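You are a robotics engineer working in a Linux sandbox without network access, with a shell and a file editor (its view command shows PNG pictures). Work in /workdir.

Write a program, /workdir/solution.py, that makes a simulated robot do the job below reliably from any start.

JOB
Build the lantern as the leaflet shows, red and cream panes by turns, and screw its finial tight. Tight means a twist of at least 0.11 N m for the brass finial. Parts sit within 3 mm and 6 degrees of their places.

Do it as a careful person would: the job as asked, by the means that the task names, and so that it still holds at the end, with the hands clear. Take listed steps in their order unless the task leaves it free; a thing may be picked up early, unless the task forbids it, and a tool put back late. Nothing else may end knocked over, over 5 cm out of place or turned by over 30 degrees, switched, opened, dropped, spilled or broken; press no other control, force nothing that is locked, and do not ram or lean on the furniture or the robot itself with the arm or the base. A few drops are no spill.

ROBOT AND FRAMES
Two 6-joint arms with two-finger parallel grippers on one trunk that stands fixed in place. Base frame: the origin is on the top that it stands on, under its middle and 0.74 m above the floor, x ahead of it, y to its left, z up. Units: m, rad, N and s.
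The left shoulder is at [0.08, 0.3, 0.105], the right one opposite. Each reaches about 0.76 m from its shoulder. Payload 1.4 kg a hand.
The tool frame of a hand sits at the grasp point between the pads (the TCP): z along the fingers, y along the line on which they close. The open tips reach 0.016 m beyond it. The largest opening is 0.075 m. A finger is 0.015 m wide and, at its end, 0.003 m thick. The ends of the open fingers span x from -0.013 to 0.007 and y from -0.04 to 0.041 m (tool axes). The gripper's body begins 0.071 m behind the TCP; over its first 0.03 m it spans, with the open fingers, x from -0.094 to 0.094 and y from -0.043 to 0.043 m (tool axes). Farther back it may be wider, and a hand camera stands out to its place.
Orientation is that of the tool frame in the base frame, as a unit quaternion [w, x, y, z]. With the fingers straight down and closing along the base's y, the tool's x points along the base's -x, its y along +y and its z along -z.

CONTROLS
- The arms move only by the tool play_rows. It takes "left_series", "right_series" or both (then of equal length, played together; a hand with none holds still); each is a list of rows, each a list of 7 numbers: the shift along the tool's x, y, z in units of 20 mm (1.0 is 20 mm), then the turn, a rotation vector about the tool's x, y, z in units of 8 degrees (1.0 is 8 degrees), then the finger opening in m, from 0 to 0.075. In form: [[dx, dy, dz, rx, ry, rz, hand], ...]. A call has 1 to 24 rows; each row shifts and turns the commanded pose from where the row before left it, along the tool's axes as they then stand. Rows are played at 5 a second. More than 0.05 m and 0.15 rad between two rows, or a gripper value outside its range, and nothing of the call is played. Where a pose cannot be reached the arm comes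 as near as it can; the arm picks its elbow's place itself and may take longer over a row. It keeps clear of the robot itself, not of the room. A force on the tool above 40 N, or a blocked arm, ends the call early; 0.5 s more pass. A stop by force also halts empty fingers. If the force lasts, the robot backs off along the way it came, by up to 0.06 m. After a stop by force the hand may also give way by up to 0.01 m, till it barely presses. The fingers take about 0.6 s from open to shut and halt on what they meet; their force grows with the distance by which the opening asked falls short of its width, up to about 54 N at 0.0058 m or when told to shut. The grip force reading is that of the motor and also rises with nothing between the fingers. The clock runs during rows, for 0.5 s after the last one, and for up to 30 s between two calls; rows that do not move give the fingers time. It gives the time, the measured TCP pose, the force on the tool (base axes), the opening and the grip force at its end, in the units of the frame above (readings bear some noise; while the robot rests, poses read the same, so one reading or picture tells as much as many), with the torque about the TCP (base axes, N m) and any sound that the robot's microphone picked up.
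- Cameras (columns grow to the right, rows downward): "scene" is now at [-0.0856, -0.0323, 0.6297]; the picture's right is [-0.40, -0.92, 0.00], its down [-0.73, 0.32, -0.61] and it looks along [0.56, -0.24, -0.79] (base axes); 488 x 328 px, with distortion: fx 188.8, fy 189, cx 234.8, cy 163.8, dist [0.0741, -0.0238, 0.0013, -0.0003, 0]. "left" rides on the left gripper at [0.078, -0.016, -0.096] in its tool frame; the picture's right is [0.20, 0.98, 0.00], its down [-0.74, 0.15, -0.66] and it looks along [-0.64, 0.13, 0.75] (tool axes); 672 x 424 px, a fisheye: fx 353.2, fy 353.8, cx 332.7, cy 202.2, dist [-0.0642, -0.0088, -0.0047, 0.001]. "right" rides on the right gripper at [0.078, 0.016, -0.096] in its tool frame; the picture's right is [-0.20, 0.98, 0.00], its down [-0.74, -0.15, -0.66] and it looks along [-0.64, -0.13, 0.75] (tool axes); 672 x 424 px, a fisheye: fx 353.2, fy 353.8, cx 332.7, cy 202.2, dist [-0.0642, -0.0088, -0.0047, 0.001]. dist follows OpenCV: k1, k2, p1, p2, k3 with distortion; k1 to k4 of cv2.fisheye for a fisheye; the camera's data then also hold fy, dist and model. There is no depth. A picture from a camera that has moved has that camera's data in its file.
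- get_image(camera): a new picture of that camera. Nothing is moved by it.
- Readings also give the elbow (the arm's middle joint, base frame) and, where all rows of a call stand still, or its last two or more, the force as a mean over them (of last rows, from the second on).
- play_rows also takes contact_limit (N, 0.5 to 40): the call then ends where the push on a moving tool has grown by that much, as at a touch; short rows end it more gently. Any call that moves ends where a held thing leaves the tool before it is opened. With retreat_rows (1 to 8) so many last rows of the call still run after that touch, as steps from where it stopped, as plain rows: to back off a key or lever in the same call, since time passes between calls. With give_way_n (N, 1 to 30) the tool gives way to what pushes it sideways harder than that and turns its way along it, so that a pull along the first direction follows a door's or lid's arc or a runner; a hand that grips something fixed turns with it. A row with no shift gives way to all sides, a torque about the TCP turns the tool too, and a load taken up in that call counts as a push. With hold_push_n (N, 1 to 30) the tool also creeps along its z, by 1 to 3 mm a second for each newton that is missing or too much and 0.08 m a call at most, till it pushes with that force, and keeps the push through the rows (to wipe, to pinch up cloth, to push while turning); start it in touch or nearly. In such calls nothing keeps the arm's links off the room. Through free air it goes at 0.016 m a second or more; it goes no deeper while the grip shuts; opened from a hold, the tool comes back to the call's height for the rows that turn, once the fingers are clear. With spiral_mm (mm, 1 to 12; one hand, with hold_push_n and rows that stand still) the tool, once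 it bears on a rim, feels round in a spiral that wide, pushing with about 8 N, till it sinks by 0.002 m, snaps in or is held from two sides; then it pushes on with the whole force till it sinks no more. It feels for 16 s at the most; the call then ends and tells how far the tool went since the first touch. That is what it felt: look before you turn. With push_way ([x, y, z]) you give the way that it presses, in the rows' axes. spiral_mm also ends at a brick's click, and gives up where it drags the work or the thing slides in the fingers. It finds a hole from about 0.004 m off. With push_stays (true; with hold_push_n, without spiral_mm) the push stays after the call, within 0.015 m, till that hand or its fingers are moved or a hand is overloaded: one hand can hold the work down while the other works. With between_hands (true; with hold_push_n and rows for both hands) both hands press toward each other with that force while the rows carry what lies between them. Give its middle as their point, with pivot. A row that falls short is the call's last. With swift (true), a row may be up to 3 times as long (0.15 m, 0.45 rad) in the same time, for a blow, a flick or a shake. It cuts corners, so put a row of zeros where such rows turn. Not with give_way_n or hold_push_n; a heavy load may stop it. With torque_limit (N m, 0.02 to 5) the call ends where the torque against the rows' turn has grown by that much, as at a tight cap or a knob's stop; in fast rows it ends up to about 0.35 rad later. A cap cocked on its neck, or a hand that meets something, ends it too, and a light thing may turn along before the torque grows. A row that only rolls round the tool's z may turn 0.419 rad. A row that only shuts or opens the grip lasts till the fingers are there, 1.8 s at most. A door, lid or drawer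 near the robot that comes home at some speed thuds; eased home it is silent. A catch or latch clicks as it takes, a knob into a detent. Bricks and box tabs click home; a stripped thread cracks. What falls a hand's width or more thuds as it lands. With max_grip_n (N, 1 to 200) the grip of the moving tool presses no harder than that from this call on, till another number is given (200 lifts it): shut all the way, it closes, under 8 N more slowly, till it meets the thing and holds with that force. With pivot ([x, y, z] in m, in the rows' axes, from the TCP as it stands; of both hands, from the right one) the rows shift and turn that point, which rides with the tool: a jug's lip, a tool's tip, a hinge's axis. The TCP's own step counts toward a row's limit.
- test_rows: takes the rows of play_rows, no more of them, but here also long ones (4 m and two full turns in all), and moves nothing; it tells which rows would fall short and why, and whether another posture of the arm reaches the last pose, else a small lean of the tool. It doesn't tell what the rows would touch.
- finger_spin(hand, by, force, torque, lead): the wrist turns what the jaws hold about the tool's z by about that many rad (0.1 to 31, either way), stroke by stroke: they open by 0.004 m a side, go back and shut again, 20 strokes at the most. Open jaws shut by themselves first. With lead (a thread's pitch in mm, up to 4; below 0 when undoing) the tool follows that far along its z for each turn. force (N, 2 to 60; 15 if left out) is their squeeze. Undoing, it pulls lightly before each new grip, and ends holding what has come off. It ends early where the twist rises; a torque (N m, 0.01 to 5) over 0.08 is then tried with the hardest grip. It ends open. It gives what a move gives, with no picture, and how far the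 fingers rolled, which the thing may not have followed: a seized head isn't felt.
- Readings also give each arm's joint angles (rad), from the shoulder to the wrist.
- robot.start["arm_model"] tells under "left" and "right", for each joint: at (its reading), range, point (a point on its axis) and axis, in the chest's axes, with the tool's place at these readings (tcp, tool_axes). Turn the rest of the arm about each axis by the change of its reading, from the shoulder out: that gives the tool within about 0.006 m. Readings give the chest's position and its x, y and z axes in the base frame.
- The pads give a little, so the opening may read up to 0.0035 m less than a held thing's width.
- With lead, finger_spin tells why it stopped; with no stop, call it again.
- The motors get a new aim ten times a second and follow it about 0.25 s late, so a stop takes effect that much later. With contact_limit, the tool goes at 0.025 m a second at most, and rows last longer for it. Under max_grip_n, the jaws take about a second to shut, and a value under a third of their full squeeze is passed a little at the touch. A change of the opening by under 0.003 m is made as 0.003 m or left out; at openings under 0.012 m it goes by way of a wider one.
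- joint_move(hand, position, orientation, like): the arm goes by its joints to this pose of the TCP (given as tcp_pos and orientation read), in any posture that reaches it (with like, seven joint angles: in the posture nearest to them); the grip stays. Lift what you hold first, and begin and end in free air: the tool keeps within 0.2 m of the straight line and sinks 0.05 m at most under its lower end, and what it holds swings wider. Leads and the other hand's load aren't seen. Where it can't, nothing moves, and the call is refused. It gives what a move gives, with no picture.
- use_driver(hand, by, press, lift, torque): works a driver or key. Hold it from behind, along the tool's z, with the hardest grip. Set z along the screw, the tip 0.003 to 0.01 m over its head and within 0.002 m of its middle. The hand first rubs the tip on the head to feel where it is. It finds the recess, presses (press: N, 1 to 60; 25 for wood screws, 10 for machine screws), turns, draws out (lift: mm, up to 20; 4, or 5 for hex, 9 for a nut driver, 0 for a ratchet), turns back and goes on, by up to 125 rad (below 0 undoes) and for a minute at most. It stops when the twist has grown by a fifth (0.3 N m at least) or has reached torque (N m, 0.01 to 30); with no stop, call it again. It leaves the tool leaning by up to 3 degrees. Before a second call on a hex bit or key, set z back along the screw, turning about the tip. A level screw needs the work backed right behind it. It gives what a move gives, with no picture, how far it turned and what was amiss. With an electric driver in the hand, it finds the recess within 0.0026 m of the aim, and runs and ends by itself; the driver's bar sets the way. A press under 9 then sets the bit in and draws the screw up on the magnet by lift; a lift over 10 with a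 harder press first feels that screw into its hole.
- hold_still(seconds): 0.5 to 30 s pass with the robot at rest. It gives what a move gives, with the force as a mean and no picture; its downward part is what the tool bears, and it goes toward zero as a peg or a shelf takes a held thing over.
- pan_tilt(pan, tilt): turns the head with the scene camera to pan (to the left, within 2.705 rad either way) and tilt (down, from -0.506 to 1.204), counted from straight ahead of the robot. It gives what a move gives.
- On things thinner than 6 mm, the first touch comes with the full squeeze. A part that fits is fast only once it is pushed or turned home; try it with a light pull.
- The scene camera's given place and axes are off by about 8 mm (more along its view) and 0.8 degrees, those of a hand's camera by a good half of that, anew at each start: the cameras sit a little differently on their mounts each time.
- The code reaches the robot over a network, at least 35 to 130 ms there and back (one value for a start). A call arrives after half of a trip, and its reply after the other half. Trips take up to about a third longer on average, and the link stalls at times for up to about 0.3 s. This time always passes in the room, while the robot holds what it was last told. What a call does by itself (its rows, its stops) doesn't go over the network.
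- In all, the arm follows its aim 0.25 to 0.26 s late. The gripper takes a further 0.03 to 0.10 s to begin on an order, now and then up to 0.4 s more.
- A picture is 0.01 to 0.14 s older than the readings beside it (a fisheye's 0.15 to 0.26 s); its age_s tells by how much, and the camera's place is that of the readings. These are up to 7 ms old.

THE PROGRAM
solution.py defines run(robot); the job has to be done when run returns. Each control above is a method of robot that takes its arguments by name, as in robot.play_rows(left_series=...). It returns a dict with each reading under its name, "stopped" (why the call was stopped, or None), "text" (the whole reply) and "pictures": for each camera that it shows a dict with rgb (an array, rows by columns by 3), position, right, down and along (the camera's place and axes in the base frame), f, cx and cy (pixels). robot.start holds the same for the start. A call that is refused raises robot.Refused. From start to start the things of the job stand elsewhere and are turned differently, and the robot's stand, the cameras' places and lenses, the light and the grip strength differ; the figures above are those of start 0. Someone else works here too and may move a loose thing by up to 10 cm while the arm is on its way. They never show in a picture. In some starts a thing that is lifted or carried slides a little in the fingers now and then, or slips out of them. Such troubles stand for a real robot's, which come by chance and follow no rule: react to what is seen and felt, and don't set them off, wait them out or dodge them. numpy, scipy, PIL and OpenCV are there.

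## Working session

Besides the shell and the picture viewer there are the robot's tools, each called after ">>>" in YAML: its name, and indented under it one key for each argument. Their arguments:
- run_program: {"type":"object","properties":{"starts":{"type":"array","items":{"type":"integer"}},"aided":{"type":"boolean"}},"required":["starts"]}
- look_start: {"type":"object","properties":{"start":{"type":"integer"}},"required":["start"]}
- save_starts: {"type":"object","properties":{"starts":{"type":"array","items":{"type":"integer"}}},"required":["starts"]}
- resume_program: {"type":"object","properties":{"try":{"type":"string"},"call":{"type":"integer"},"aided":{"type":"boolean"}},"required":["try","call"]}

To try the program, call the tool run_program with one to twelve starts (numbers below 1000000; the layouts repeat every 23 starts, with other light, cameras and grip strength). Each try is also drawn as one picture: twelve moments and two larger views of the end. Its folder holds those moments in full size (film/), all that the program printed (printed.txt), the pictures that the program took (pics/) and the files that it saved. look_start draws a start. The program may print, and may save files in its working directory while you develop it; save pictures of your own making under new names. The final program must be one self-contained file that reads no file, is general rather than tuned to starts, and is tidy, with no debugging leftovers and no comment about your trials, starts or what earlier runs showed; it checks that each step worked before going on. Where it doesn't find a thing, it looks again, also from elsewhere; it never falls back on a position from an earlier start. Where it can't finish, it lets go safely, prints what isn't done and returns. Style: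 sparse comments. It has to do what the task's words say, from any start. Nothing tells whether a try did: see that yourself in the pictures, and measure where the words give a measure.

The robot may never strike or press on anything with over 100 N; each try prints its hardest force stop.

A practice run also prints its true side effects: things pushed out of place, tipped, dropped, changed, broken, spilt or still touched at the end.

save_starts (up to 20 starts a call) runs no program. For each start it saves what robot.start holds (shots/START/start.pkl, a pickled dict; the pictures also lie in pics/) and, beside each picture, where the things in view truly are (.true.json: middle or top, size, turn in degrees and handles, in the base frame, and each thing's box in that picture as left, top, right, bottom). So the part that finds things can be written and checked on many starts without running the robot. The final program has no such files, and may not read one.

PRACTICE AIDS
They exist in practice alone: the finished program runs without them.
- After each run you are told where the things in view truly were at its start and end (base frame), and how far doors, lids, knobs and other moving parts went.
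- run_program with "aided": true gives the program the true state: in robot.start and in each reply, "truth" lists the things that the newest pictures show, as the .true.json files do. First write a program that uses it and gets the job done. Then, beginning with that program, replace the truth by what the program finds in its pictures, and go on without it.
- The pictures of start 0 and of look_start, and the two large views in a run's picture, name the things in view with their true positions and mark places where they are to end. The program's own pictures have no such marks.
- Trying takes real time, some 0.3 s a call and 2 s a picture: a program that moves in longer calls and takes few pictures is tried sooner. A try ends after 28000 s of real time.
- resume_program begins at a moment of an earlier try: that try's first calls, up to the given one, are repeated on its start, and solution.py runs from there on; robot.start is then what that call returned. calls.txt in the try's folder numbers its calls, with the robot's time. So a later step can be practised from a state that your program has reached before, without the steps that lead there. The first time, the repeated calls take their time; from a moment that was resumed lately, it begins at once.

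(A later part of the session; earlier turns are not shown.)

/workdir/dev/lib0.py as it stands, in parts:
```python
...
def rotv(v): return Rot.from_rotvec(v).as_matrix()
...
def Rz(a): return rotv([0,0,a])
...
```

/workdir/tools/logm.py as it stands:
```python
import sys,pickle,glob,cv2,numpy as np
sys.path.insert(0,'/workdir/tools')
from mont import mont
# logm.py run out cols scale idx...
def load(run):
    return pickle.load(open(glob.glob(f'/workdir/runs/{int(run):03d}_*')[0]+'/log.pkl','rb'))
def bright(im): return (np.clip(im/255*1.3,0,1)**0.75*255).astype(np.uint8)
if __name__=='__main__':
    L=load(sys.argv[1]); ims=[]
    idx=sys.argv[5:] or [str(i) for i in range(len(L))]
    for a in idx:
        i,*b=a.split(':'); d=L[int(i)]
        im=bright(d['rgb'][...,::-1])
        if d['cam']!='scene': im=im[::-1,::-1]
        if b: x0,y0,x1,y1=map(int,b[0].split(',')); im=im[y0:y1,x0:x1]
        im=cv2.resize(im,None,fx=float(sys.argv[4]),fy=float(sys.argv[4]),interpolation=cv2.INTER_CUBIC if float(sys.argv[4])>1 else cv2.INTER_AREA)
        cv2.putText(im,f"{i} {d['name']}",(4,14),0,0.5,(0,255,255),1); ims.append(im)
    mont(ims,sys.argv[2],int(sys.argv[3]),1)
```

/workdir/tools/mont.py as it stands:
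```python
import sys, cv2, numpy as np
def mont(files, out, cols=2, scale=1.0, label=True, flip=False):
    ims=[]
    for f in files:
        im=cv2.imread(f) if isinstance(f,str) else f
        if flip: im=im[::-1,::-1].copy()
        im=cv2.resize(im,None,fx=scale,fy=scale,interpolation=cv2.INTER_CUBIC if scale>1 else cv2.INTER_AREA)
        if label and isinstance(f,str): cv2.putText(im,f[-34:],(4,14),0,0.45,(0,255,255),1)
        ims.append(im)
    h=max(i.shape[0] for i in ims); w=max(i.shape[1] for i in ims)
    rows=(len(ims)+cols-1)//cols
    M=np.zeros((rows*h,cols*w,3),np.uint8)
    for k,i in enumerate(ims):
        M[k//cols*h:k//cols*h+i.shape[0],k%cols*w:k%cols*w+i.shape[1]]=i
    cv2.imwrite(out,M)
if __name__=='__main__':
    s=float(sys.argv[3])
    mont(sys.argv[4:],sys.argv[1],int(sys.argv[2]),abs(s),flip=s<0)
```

View /workdir/view/a.png

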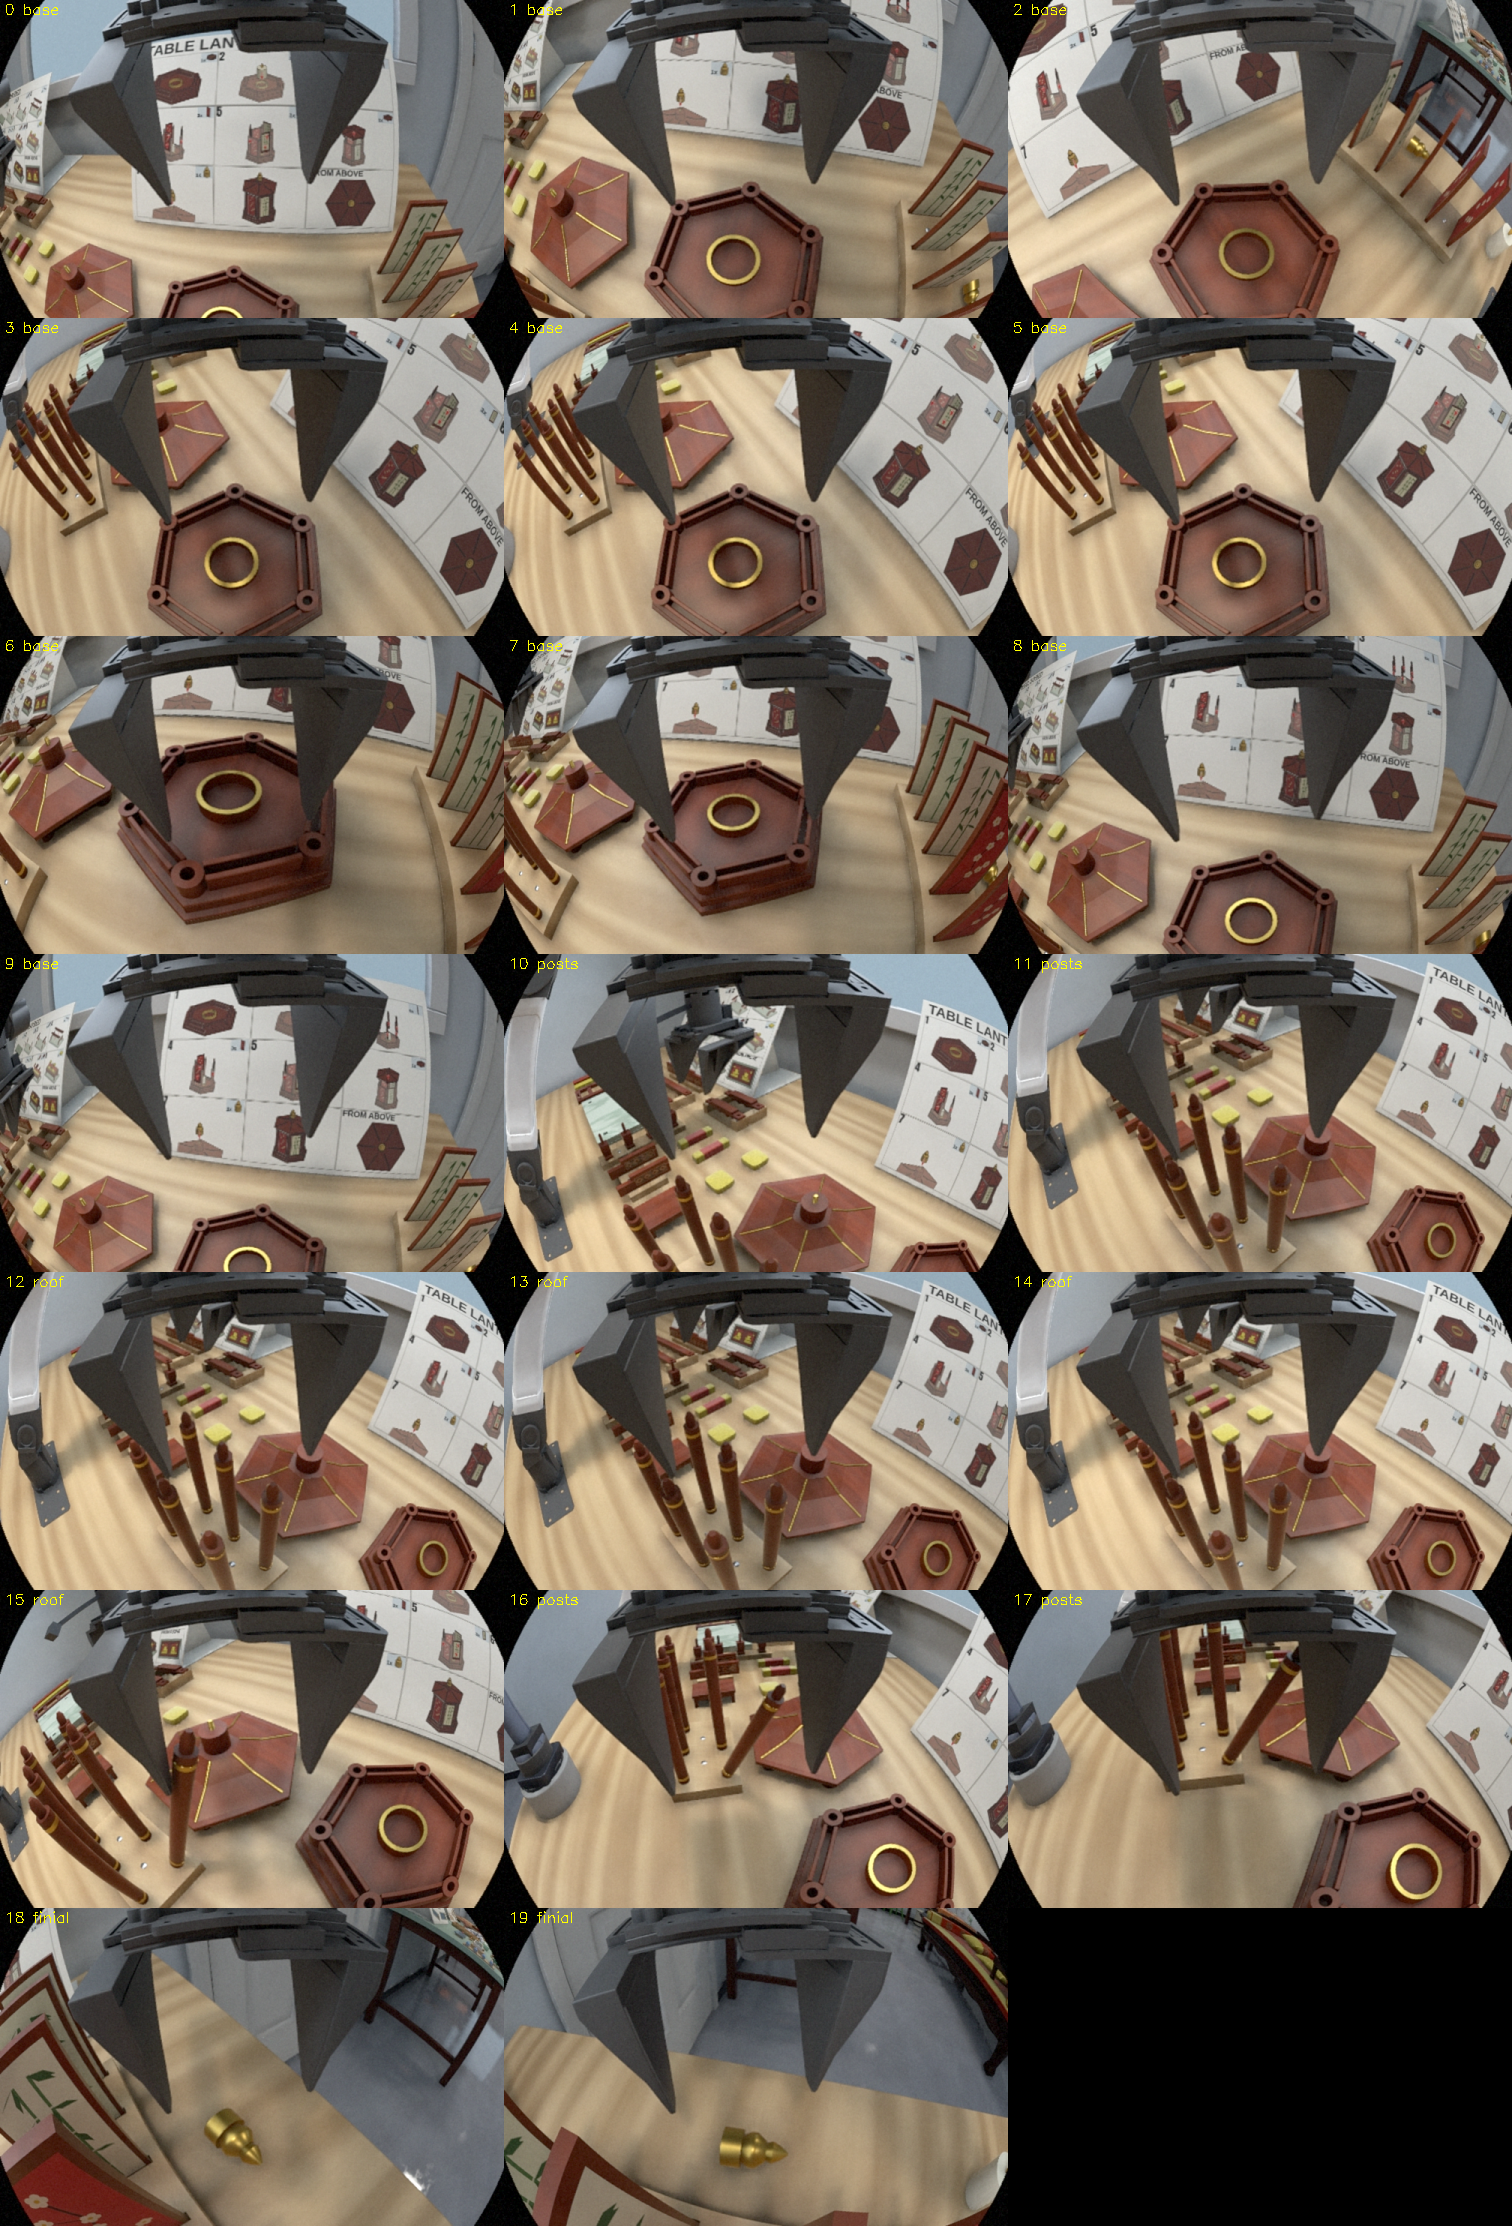

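```bash
cd /workdir; python3 tools/logm.py 5 view/a.png 1 4 6:140,110,470,400; python3 tools/logm.py 5 view/b.png 2 4 17:190,10,430,280 19:260,280,400,370 15:190,140,420,400
```

```text
(no output)
```

View /workdir/view/a.png

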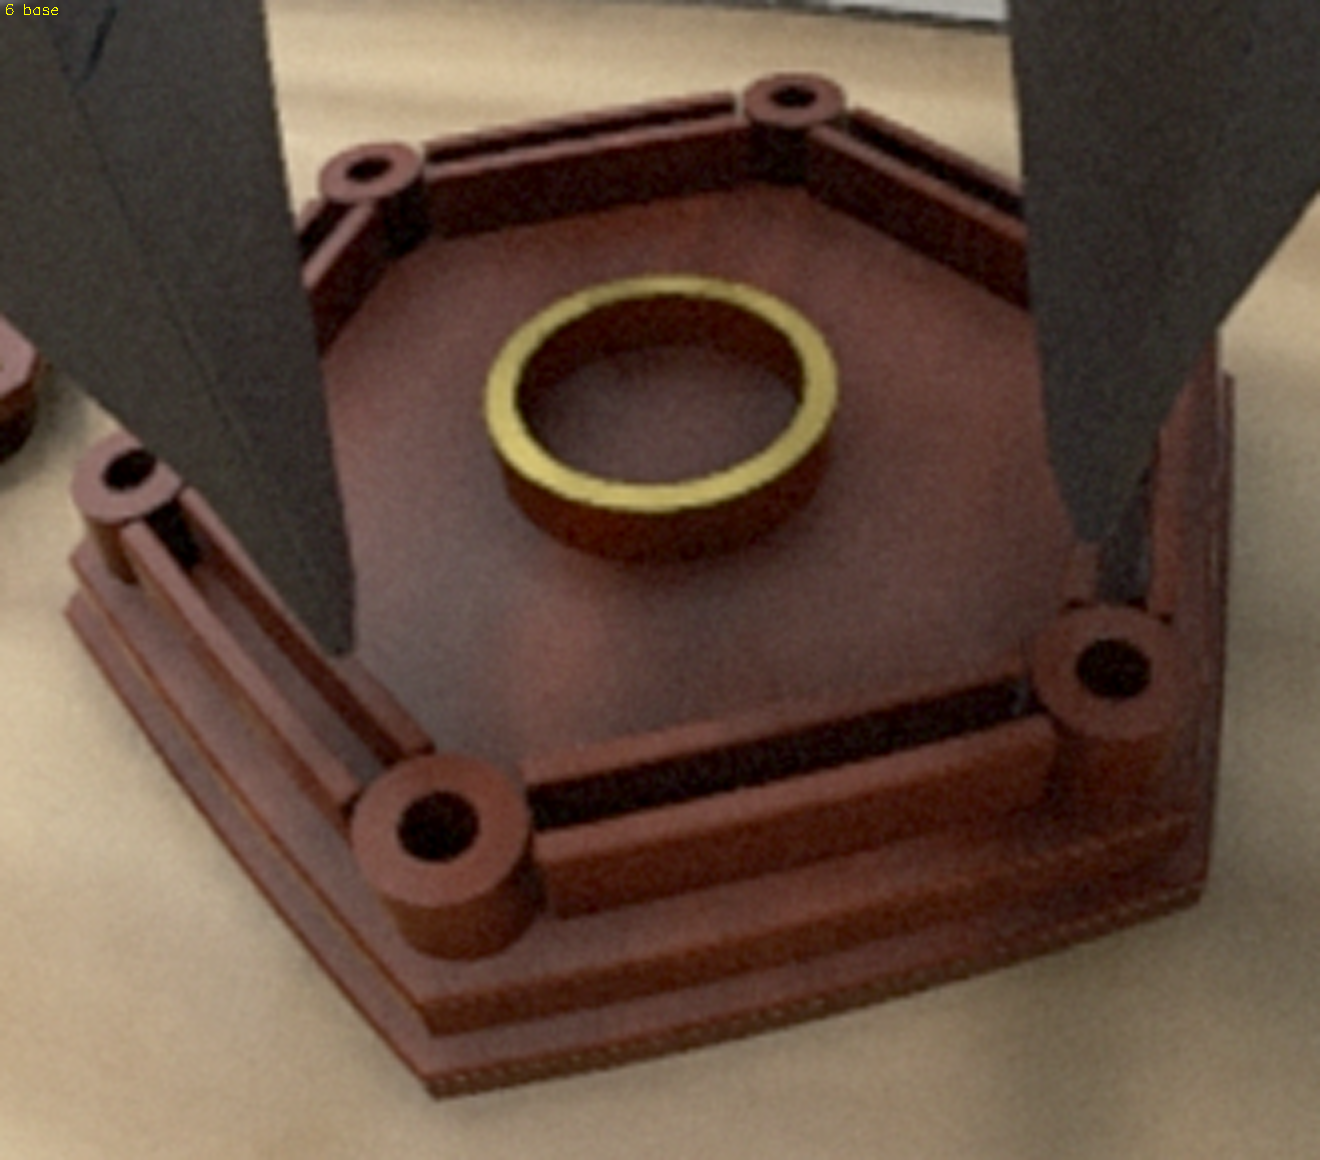

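View /workdir/view/b.png

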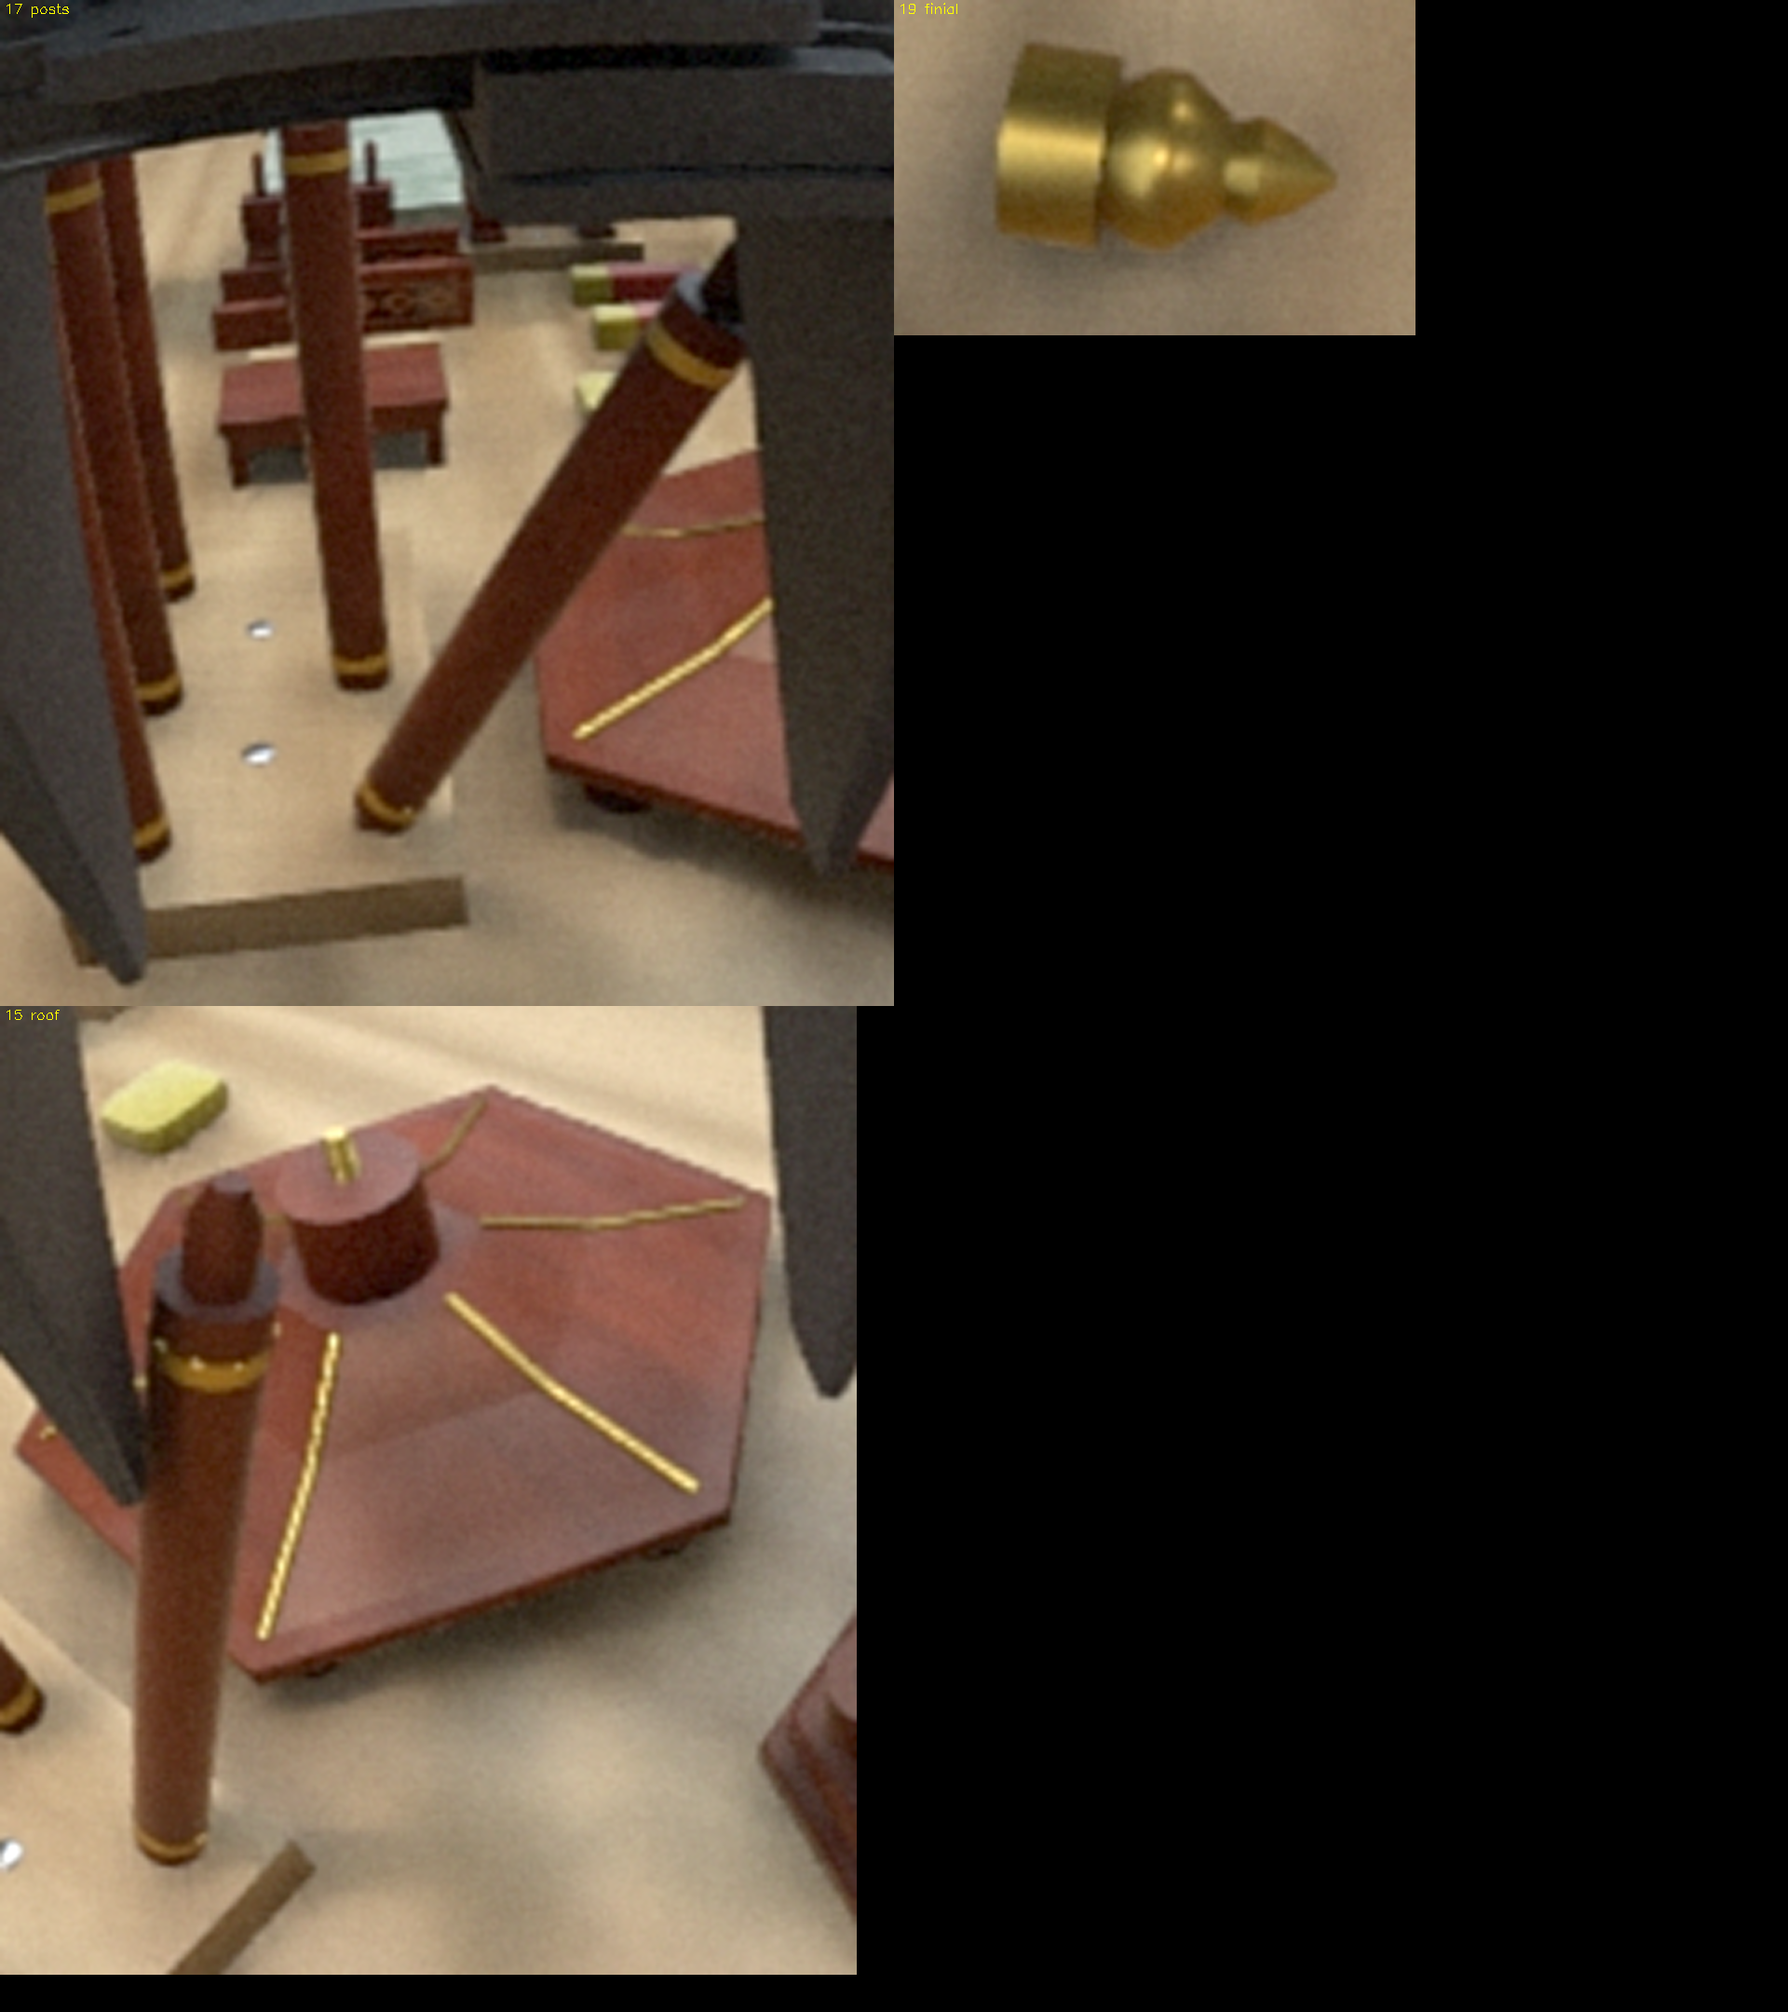

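```bash
cd /workdir; cat > tools/cam.py <<'E'
import numpy as np, cv2, json, sys
sys.path.insert(0,'/workdir/dev'); sys.path.insert(0,'/workdir/tools')
from lib0 import *
from logm import load, bright
from mont import mont
class Cam:
    def __init__(s,d):
        s.d=d; s.rgb=d['rgb']; s.p=np.array(d['position'],float)
        U,_,V=np.linalg.svd(np.array([d['right'],d['down'],d['along']],float).T); s.R=U@V
        s.f=np.array([d['f'],d['fy']]); s.c=np.array([d['cx'],d['cy']]); s.k=np.array(d['dist']); s.fish=d['model']=='fisheye'
    def px(s,C):
        if s.fish:
            r=np.hypot(C[...,0],C[...,1])+1e-12; t=np.arctan2(r,C[...,2]); t2=t*t; k=s.k
            td=t*(1+t2*(k[0]+t2*(k[1]+t2*(k[2]+t2*k[3]))))
            return C[...,:2]*(td/r)[...,None]*s.f+s.c
        x,y=C[...,0]/C[...,2],C[...,1]/C[...,2]; r2=x*x+y*y; k1,k2,p1,p2,k3=s.k
        g=1+r2*(k1+r2*(k2+r2*k3))
        return np.stack([x*g+2*p1*x*y+p2*(r2+2*x*x),y*g+p1*(r2+2*y*y)+2*p2*x*y],-1)*s.f+s.c
    def proj(s,X,p=None,R=None):
        p=s.p if p is None else p; R=s.R if R is None else R
        return s.px((np.asarray(X)-p)@R)
    def ray(s,uv):
        m=(np.asarray(uv,float)-s.c)/s.f; td=np.hypot(m[...,0],m[...,1])+1e-12; t=td.copy(); k=s.k
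        for _ in range(12):
            t2=t*t; t=td/(1+t2*(k[0]+t2*(k[1]+t2*(k[2]+t2*k[3]))))
        return np.concatenate([m*(np.sin(t)/td)[...,None],np.cos(t)[...,None]],-1)
def fromfile(f):
    d=json.load(open(f[:-4]+'.json')); d['rgb']=cv2.imread(f)[...,::-1].copy(); d['name']=f; d['cam']='x'; return d
def topview(c,ctr,z,half=0.12,res=0.0005,p=None,R=None):
    g=np.arange(-half,half,res); X=np.stack([ctr[0]-g[:,None]+0*g,ctr[1]-g[None,:]+0*g[:,None],np.full((len(g),len(g)),z)],-1)
    uv=c.proj(X,p,R).astype(np.float32)
    return cv2.remap(c.rgb,uv[...,0],uv[...,1],cv2.INTER_CUBIC)
E
python3 - <<'E'
import sys; sys.path.insert(0,'tools')
from cam import *
L=load(5); ds=[L[i] for i in [1,2,3,6,7,15]]+[fromfile(f'runs/004_start0/pics/{n}_right.png') for n in ['016','021','024','029','032','034']]
ims=[]
for d in ds:
    c=Cam(d); im=bright(topview(c,[0.372,-0.174],0.031,0.11,0.0006)[...,::-1]).copy()
    for k in range(6):
        a=(179+60*k)*D; cv2.circle(im,(int((0.11-0.072*np.sin(a))/0.0006),int((0.11-0.072*np.cos(a))/0.0006)),3,(0,255,0),1)
    cv2.circle(im,(183,183),3,(0,255,0),1)
    ims.append(im)
mont(ims,'view/a.png',4,1)
E
```

```text
(no output)
```

View /workdir/view/a.png

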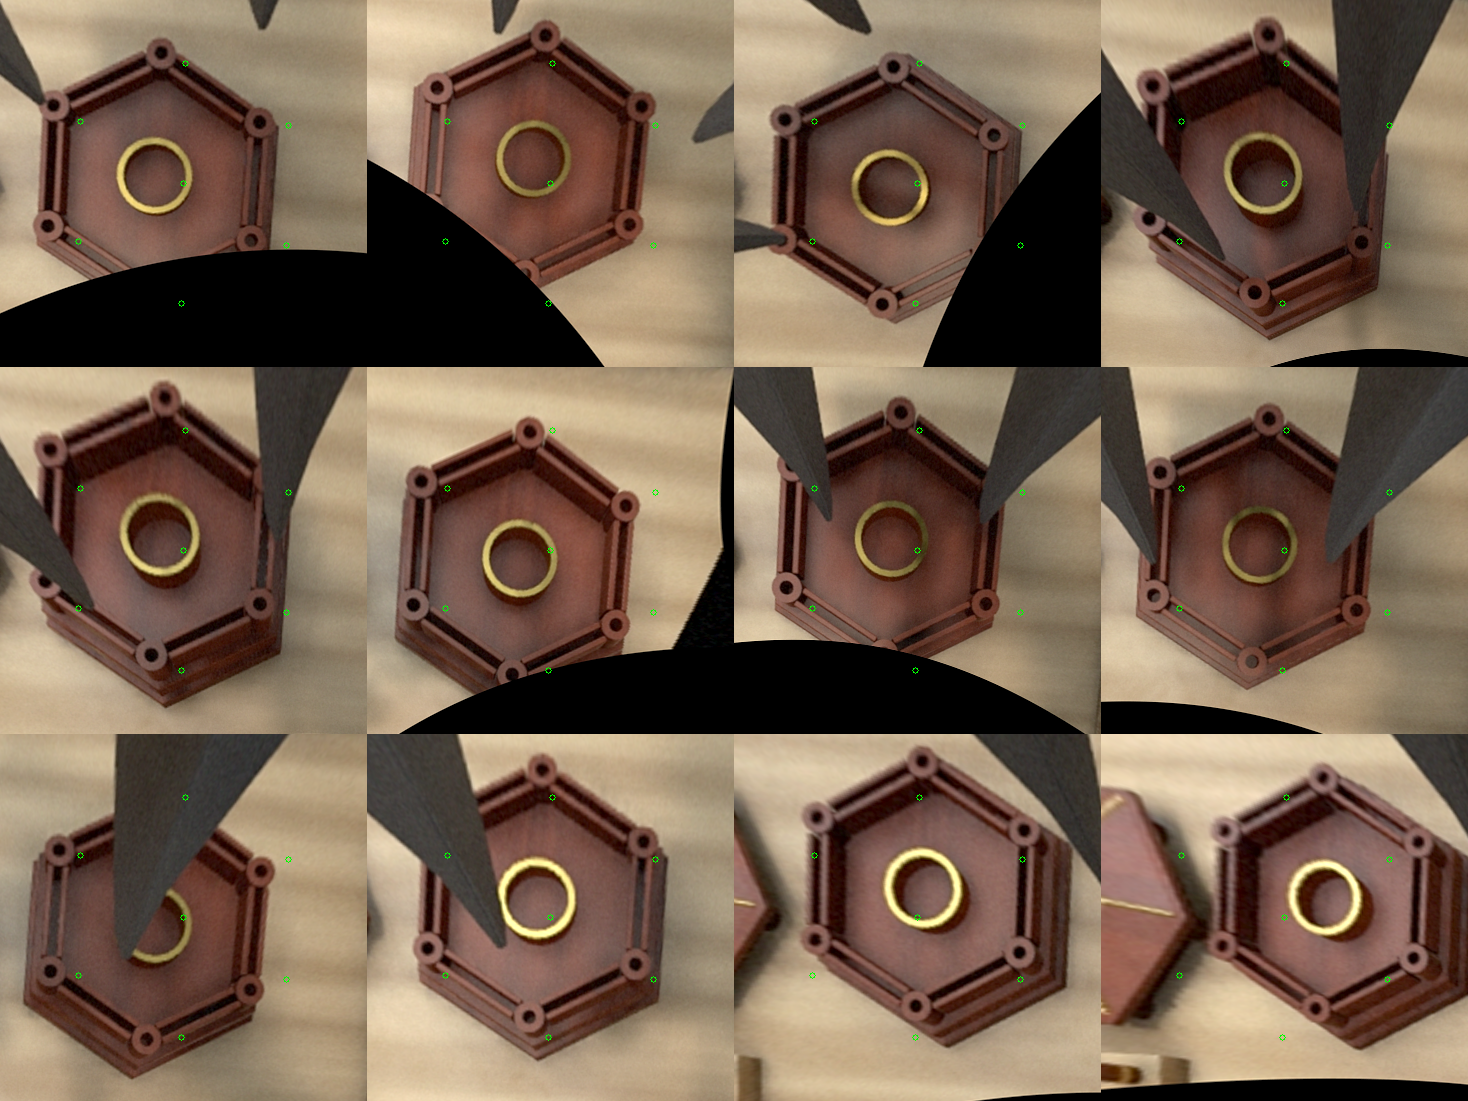

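```bash
cd /workdir; cat > tools/fitbase0.py <<'E'
import sys; sys.path.insert(0,'/workdir/tools')
from cam import *
from scipy.optimize import least_squares
from scipy.ndimage import map_coordinates, gaussian_filter
L=load(5); ds=[L[i] for i in [1,2,3,6,7,15]]+[fromfile(f'runs/004_start0/pics/{n}_right.png') for n in ['016','021','024','029','032','034']]
# sockets clockwise from far one (+x), then ring; montage pixels
pick=[[(161,52),(259,121),(251,240),None,(48,225),(53,105),(154,175)],
[(545,35),(641,106),(629,224),(528,274),None,(438,88),(533,158)],
[(893,67),(994,134),None,(882,304),(783,240),(785,120),(890,187)],
[(1268,34),None,(1361,242),(1254,292),(1148,219),(1152,86),(1263,173)],
[(164,398),None,(259,604),(151,654),(45,582),(50,450),(160,534)],
[(529,432),(625,506),(615,625),(512,674),(413,604),(420,481),(520,558)],
[(900,412),None,(986,604),None,(786,587),None,(891,539)],
[(1268,419),None,(1356,610),(1252,661),(1154,596),(1160,472),(1259,544)],
[None,(261,871),(250,989),(146,1039),(50,971),(59,849),None],
[(542,769),(644,841),(635,964),(528,1017),(428,947),None,(537,898)],
[(922,761),(1024,831),(1020,952),(916,1005),(815,940),(817,817),(923,888)],
[(1323,778),(1417,843),(1413,958),(1317,1008),(1222,945),(1226,831),(1325,897)]]
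CT=np.array([0.372,-0.174,0]); YAW=-1*D
cams=[Cam(d) for d in ds]; poses=[]
for i,c in enumerate(cams):
    X=[];U=[]
    for k,q in enumerate(pick[i]):
        if q is None: continue
        u,v=q[0]-i%4*367,q[1]-i//4*367
        U.append(c.proj([CT[0]+0.11-v*0.0006,CT[1]+0.11-u*0.0006,0.031]))
        X.append(CT+([0.072*np.cos(YAW-k*60*D),0.072*np.sin(YAW-k*60*D),0.031] if k<6 else [0,0,0.030]))
    r=least_squares(lambda x:np.r_[(c.proj(np.array(X),c.p+x[:3],rotv(x[3:])@c.R)-U).ravel(),x[:3]*30],np.zeros(6))
    poses.append(r.x)
P0=dict(Rs=0.072,ro=0.0085,rh=0.004,ri=0.0195,rr=0.023,zr=0.030,zf=0.019,zw=0.029,w0=0.003,w1=0.006,R2=0.086,z1=0.008)
def model(P):
    X=[];T=[];K=[];S=[]
    def circ(c,r,z,n,k):
        a=np.arange(n)*2*np.pi/n
        X.append(np.c_[c[0]+r*np.cos(a),c[1]+r*np.sin(a),np.full(n,z)]);T.append(np.c_[-np.sin(a),np.cos(a),0*a]);K.extend([k]*n)
    def line(a,b,n,k):
        t=np.linspace(0.12,0.88,n)[:,None];a=np.array(a);b=np.array(b)
        X.append(a+(b-a)*t);T.append(np.tile((b-a)/np.linalg.norm(b-a),(n,1)));K.extend([k]*n)
    def prism(c,r,z0,z1,n,a0=0):
        a=a0+(np.arange(n)+0.5)*2*np.pi/n; N=np.c_[np.cos(a),np.sin(a),0*a]
        S.append(np.r_[np.c_[N,N[:,:2]@c+r*np.cos(np.pi/n)],[[0,0,1,z1],[0,0,-1,-z0]]])
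    for k in range(6):
        M=Rz(k*60*D); c=(M@[P['Rs'],0,0])[:2]
        circ(c,P['rh'],0.031,12,'hole');circ(c,P['ro'],0.031,16,'sock');circ(c,P['ro'],P['zf'],16,'sockf');prism(c,P['ro'],0,0.031,12)
        M=Rz((k*60+30)*D); ap=P['Rs']*np.cos(30*D)
        for o,nm in [(-P['w1'],'w-1'),(-P['w0'],'w-0'),(P['w0'],'w0'),(P['w1'],'w1')]:
            line(M@[ap+o,-0.027,P['zw']],M@[ap+o,0.027,P['zw']],8,nm)
        for o in (-P['w1'],P['w1']): line(M@[ap+o,-0.027,P['zf']],M@[ap+o,0.027,P['zf']],8,'wf')
        for lo,hi in [(-P['w1'],-P['w0']),(P['w0'],P['w1'])]:
            S.append(np.c_[np.array([[1,0,0],[-1,0,0],[0,1,0],[0,-1,0],[0,0,1],[0,0,-1]])@M.T,[ap+hi,-ap-lo,0.027,0.027,P['zw'],0]])
        for R,z,nm in [(0.092,0,'b0'),(0.092,P['z1'],'b1'),(P['R2'],P['z1'],'b2'),(P['R2'],P['zf'],'b3')]:
            line(Rz(k*60*D)@[R,0,z],Rz((k+1)*60*D)@[R,0,z],10,nm)
    prism(np.zeros(2),0.092,0,P['z1'],6);prism(np.zeros(2),P['R2'],0,P['zf'],6);prism(np.zeros(2),P['rr'],0,P['zr'],24)
    circ([0,0],P['ri'],P['zr'],30,'ri');circ([0,0],P['rr'],P['zr'],30,'rr');circ([0,0],P['rr'],P['zf'],30,'rf')
    return np.vstack(X),np.vstack(T),np.array(K),S
def visible(X,eye,S):
    ok=np.ones(len(X),bool); d=eye-X; d/=np.linalg.norm(d,axis=1)[:,None]
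    for s in S:
        h=s[:,3]-0.0003-X@s[:,:3].T; k=d@s[:,:3].T; k[np.abs(k)<1e-9]=1e-9; t=h/k
        ok&=~(np.where(k<0,t,0).max(1).clip(0)<np.where(k>0,t,9).min(1))
    return ok
def W(X): return X@Rz(YAW).T+CT
def search(c,x,X,T,S,rng):
    p,R=c.p+x[:3],rotv(x[3:])@c.R
    vis=visible(X,Rz(-YAW)@(p-CT),S)
    u=c.proj(W(X),p,R);t=c.proj(W(X+T*1e-4),p,R)-u;t/=np.linalg.norm(t,axis=1)[:,None];n=np.c_[t[:,1],-t[:,0]]
    vis&=(u[:,0]>8)&(u[:,0]<664)&(u[:,1]>8)&(u[:,1]<416)
    s=np.arange(-rng-1,rng+1.01,0.25)
    im=np.sqrt(c.rgb.astype(np.float32)); 
    G=u[:,None,None]+n[:,None,None]*s[None,:,None,None]+t[:,None,None]*np.array([-1.5,-0.5,0.5,1.5])[None,None,:,None]
    V=cv2.remap(cv2.GaussianBlur(im,(0,0),0.6),G[...,0].reshape(len(u),-1).astype(np.float32),G[...,1].reshape(len(u),-1).astype(np.float32),cv2.INTER_CUBIC).reshape(len(u),len(s),4,3).mean(2)
    g=np.linalg.norm(V[:,4:]-V[:,:-4],axis=2); s2=s[2:-2]; k=g.argmax(1); gm=g.max(1)
    m=V[:,len(s)//2]; red=(m[:,0]-m[:,2])>0.7
    ok=vis&(k>0)&(k<len(s2)-1)&(gm>0.45)&red
    return np.where(ok)[0],(u+n*s2[k][:,None])[ok],n[ok],np.minimum(gm[ok],1.5)
names=list(P0); v=np.array([P0[k] for k in names]); poses=np.array(poses)
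for it,rng in enumerate([2.5,2.5,2,2,1.5,1.5,1.5,1.25]):
    X,T,K,S=model(dict(zip(names,v))); obs=[search(c,x,X,T,S,rng) for c,x in zip(cams,poses)]
    dX=np.stack([(model(dict(zip(names,v+1e-4*e)))[0]-X)/1e-4 for e in np.eye(len(v))],-1)
    def res(z):
        Xw=W(X+dX@z[:len(v)]); out=[]
        for c,x,(i,u,n,w) in zip(cams,z[len(v):].reshape(-1,6),obs):
            out.append(((c.proj(Xw[i],c.p+x[:3],rotv(x[3:])@c.R)-u)*n).sum(1)*w)
        return np.concatenate(out)
    r=least_squares(res,np.r_[v*0,poses.ravel()],loss='soft_l1',f_scale=0.3,x_scale=0.001,max_nfev=12)
    v=v+r.x[:len(v)];poses=r.x[len(v):].reshape(-1,6)
    print(it,np.median(np.abs(r.fun)),len(r.fun),{k:round(float(a)*1000,2) for k,a in zip(names,v)})
for c,x in zip(cams,poses): print(c.p,np.round(x[:3]*1000,1),np.round(x[3:]/D,2),'cam frame',np.round(c.R.T@x[:3]*1000,1),np.round(c.R.T@x[3:]/D,2))
X,T,K,S=model(dict(zip(names,v)));ims=[]
for i in [3,7]:
    c=cams[i];x=poses[i];p,R=c.p+x[:3],rotv(x[3:])@c.R
    u=c.proj(W(X),p,R)[visible(X,Rz(-YAW)@(p-CT),S)]
    im=cv2.resize(bright(c.rgb[...,::-1]),None,fx=3,fy=3,interpolation=cv2.INTER_CUBIC)
    for q in u: cv2.circle(im,(int(q[0]*3+1.5),int(q[1]*3+1.5)),1,(0,255,0),-1)
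    a=np.maximum(u.min(0)*3-10,0).astype(int);b=(u.max(0)*3+10).astype(int)
    ims.append(im[a[1]:b[1],a[0]:b[0]][::-1,::-1])
mont(ims,'view/a.png',2,1)
pickle.dump((ds,poses),open('view/fit0.pkl','wb'))
E
time python3 tools/fitbase0.py
```

```text
0 0.508496901623781 5836 {'Rs': 72.31, 'ro': 9.02, 'rh': 3.69, 'ri': 19.18, 'rr': 23.25, 'zr': 27.9, 'zf': 18.48, 'zw': 30.09, 'w0': 2.92, 'w1': 6.03, 'R2': 86.8, 'z1': 8.01}
1 0.45582568699449466 5735 {'Rs': 72.36, 'ro': 9.07, 'rh': 3.69, 'ri': 19.21, 'rr': 23.28, 'zr': 27.83, 'zf': 18.73, 'zw': 30.63, 'w0': 2.75, 'w1': 6.29, 'R2': 86.9, 'z1': 8.0}
2 0.41370321801115645 5750 {'Rs': 72.4, 'ro': 9.09, 'rh': 3.68, 'ri': 19.22, 'rr': 23.32, 'zr': 27.86, 'zf': 18.78, 'zw': 30.72, 'w0': 2.72, 'w1': 6.36, 'R2': 86.97, 'z1': 8.06}
3 0.38880036881518265 5758 {'Rs': 72.39, 'ro': 9.08, 'rh': 3.69, 'ri': 19.21, 'rr': 23.32, 'zr': 27.87, 'zf': 18.78, 'zw': 30.74, 'w0': 2.73, 'w1': 6.37, 'R2': 86.97, 'z1': 8.09}
4 0.3815729192424494 5826 {'Rs': 72.38, 'ro': 9.08, 'rh': 3.68, 'ri': 19.2, 'rr': 23.32, 'zr': 27.88, 'zf': 18.79, 'zw': 30.73, 'w0': 2.73, 'w1': 6.38, 'R2': 86.88, 'z1': 8.0}
5 0.38349756133023477 5817 {'Rs': 72.38, 'ro': 9.08, 'rh': 3.68, 'ri': 19.21, 'rr': 23.32, 'zr': 27.88, 'zf': 18.78, 'zw': 30.74, 'w0': 2.73, 'w1': 6.37, 'R2': 86.84, 'z1': 7.98}
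6 0.3813873568145181 5814 {'Rs': 72.38, 'ro': 9.08, 'rh': 3.68, 'ri': 19.21, 'rr': 23.32, 'zr': 27.88, 'zf': 18.78, 'zw': 30.73, 'w0': 2.73, 'w1': 6.38, 'R2': 86.83, 'z1': 7.97}
7 0.3811554541593175 5804 {'Rs': 72.38, 'ro': 9.07, 'rh': 3.68, 'ri': 19.2, 'rr': 23.31, 'zr': 27.89, 'zf': 18.79, 'zw': 30.73, 'w0': 2.72, 'w1': 6.39, 'R2': 86.8, 'z1': 7.97}
[ 0.3013 -0.1874  0.237 ] [  2.  -15.2   8.8] [-1.85  2.24  2.71] cam frame [-15.3   5.8  -6.6] [ 2.47  0.64 -3.04]
[ 0.3222 -0.1186  0.2323] [-9.4 -6.6  6.5] [-1.54  2.96  3.36] cam frame [-11.3   1.9  -6.6] [ 1.17 -0.17 -4.59]
[ 0.3406 -0.2404  0.2325] [ 13.9 -14.4   7.6] [-1.75  2.35  2.62] cam frame [-19.5   1.5  -8.9] [ 2.77  2.46 -1.33]
[ 0.2393 -0.2069  0.1429] [ -0.  -15.8   6.9] [-2.53  2.61  3.15] cam frame [-15.3   3.8  -6.9] [ 3.11  1.   -3.54]
[ 0.212  -0.2168  0.1813] [ -0.4 -16.4   6.8] [-2.48  2.4   2.99] cam frame [-15.8   3.9  -7.1] [ 2.9   0.96 -3.39]
[ 0.2348 -0.1356  0.202 ] [  4.4 -16.5   6.4] [-2.71  1.82  3.05] cam frame [-14.9   3.3 -10.1] [ 3.49  1.17 -2.53]
[ 0.2981 -0.1548  0.1694] [ -3.2 -14.3   8.8] [-2.08  3.24  3.02] cam frame [-14.8   5.5  -6.8] [ 2.71 -0.13 -4.07]
[ 0.294  -0.1416  0.2094] [  1.7 -12.2   6. ] [-1.84  2.73  2.69] cam frame [-11.9   6.   -3.3] [ 2.31 -0.72 -3.5 ]
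[ 0.2323 -0.0959  0.2391] [  1.9 -14.6   7.7] [-2.13  1.88  3.16] cam frame [-14.5   5.6  -5.9] [ 2.01 -0.06 -3.75]
[ 0.2196 -0.222   0.2662] [ -1.1 -10.    9.9] [-1.54  2.56  2.54] cam frame [-10.1   5.9  -8. ] [ 2.4  0.1 -3.1]
[ 0.236  -0.3568  0.268 ] [-1.7 -8.8 10.4] [0.06 2.73 2.56] cam frame [-9.   6.5 -8.2] [ 2.71  1.35 -2.2 ]
[ 0.2387 -0.4163  0.2297] [-3.9 -5.3 15.8] [0.77 2.01 3.03] cam frame [ -1.8   7.7 -15.1] [ 2.84  1.58 -1.8 ]
real	0m10.464s
user	0m16.491s
sys	0m0.497s
```

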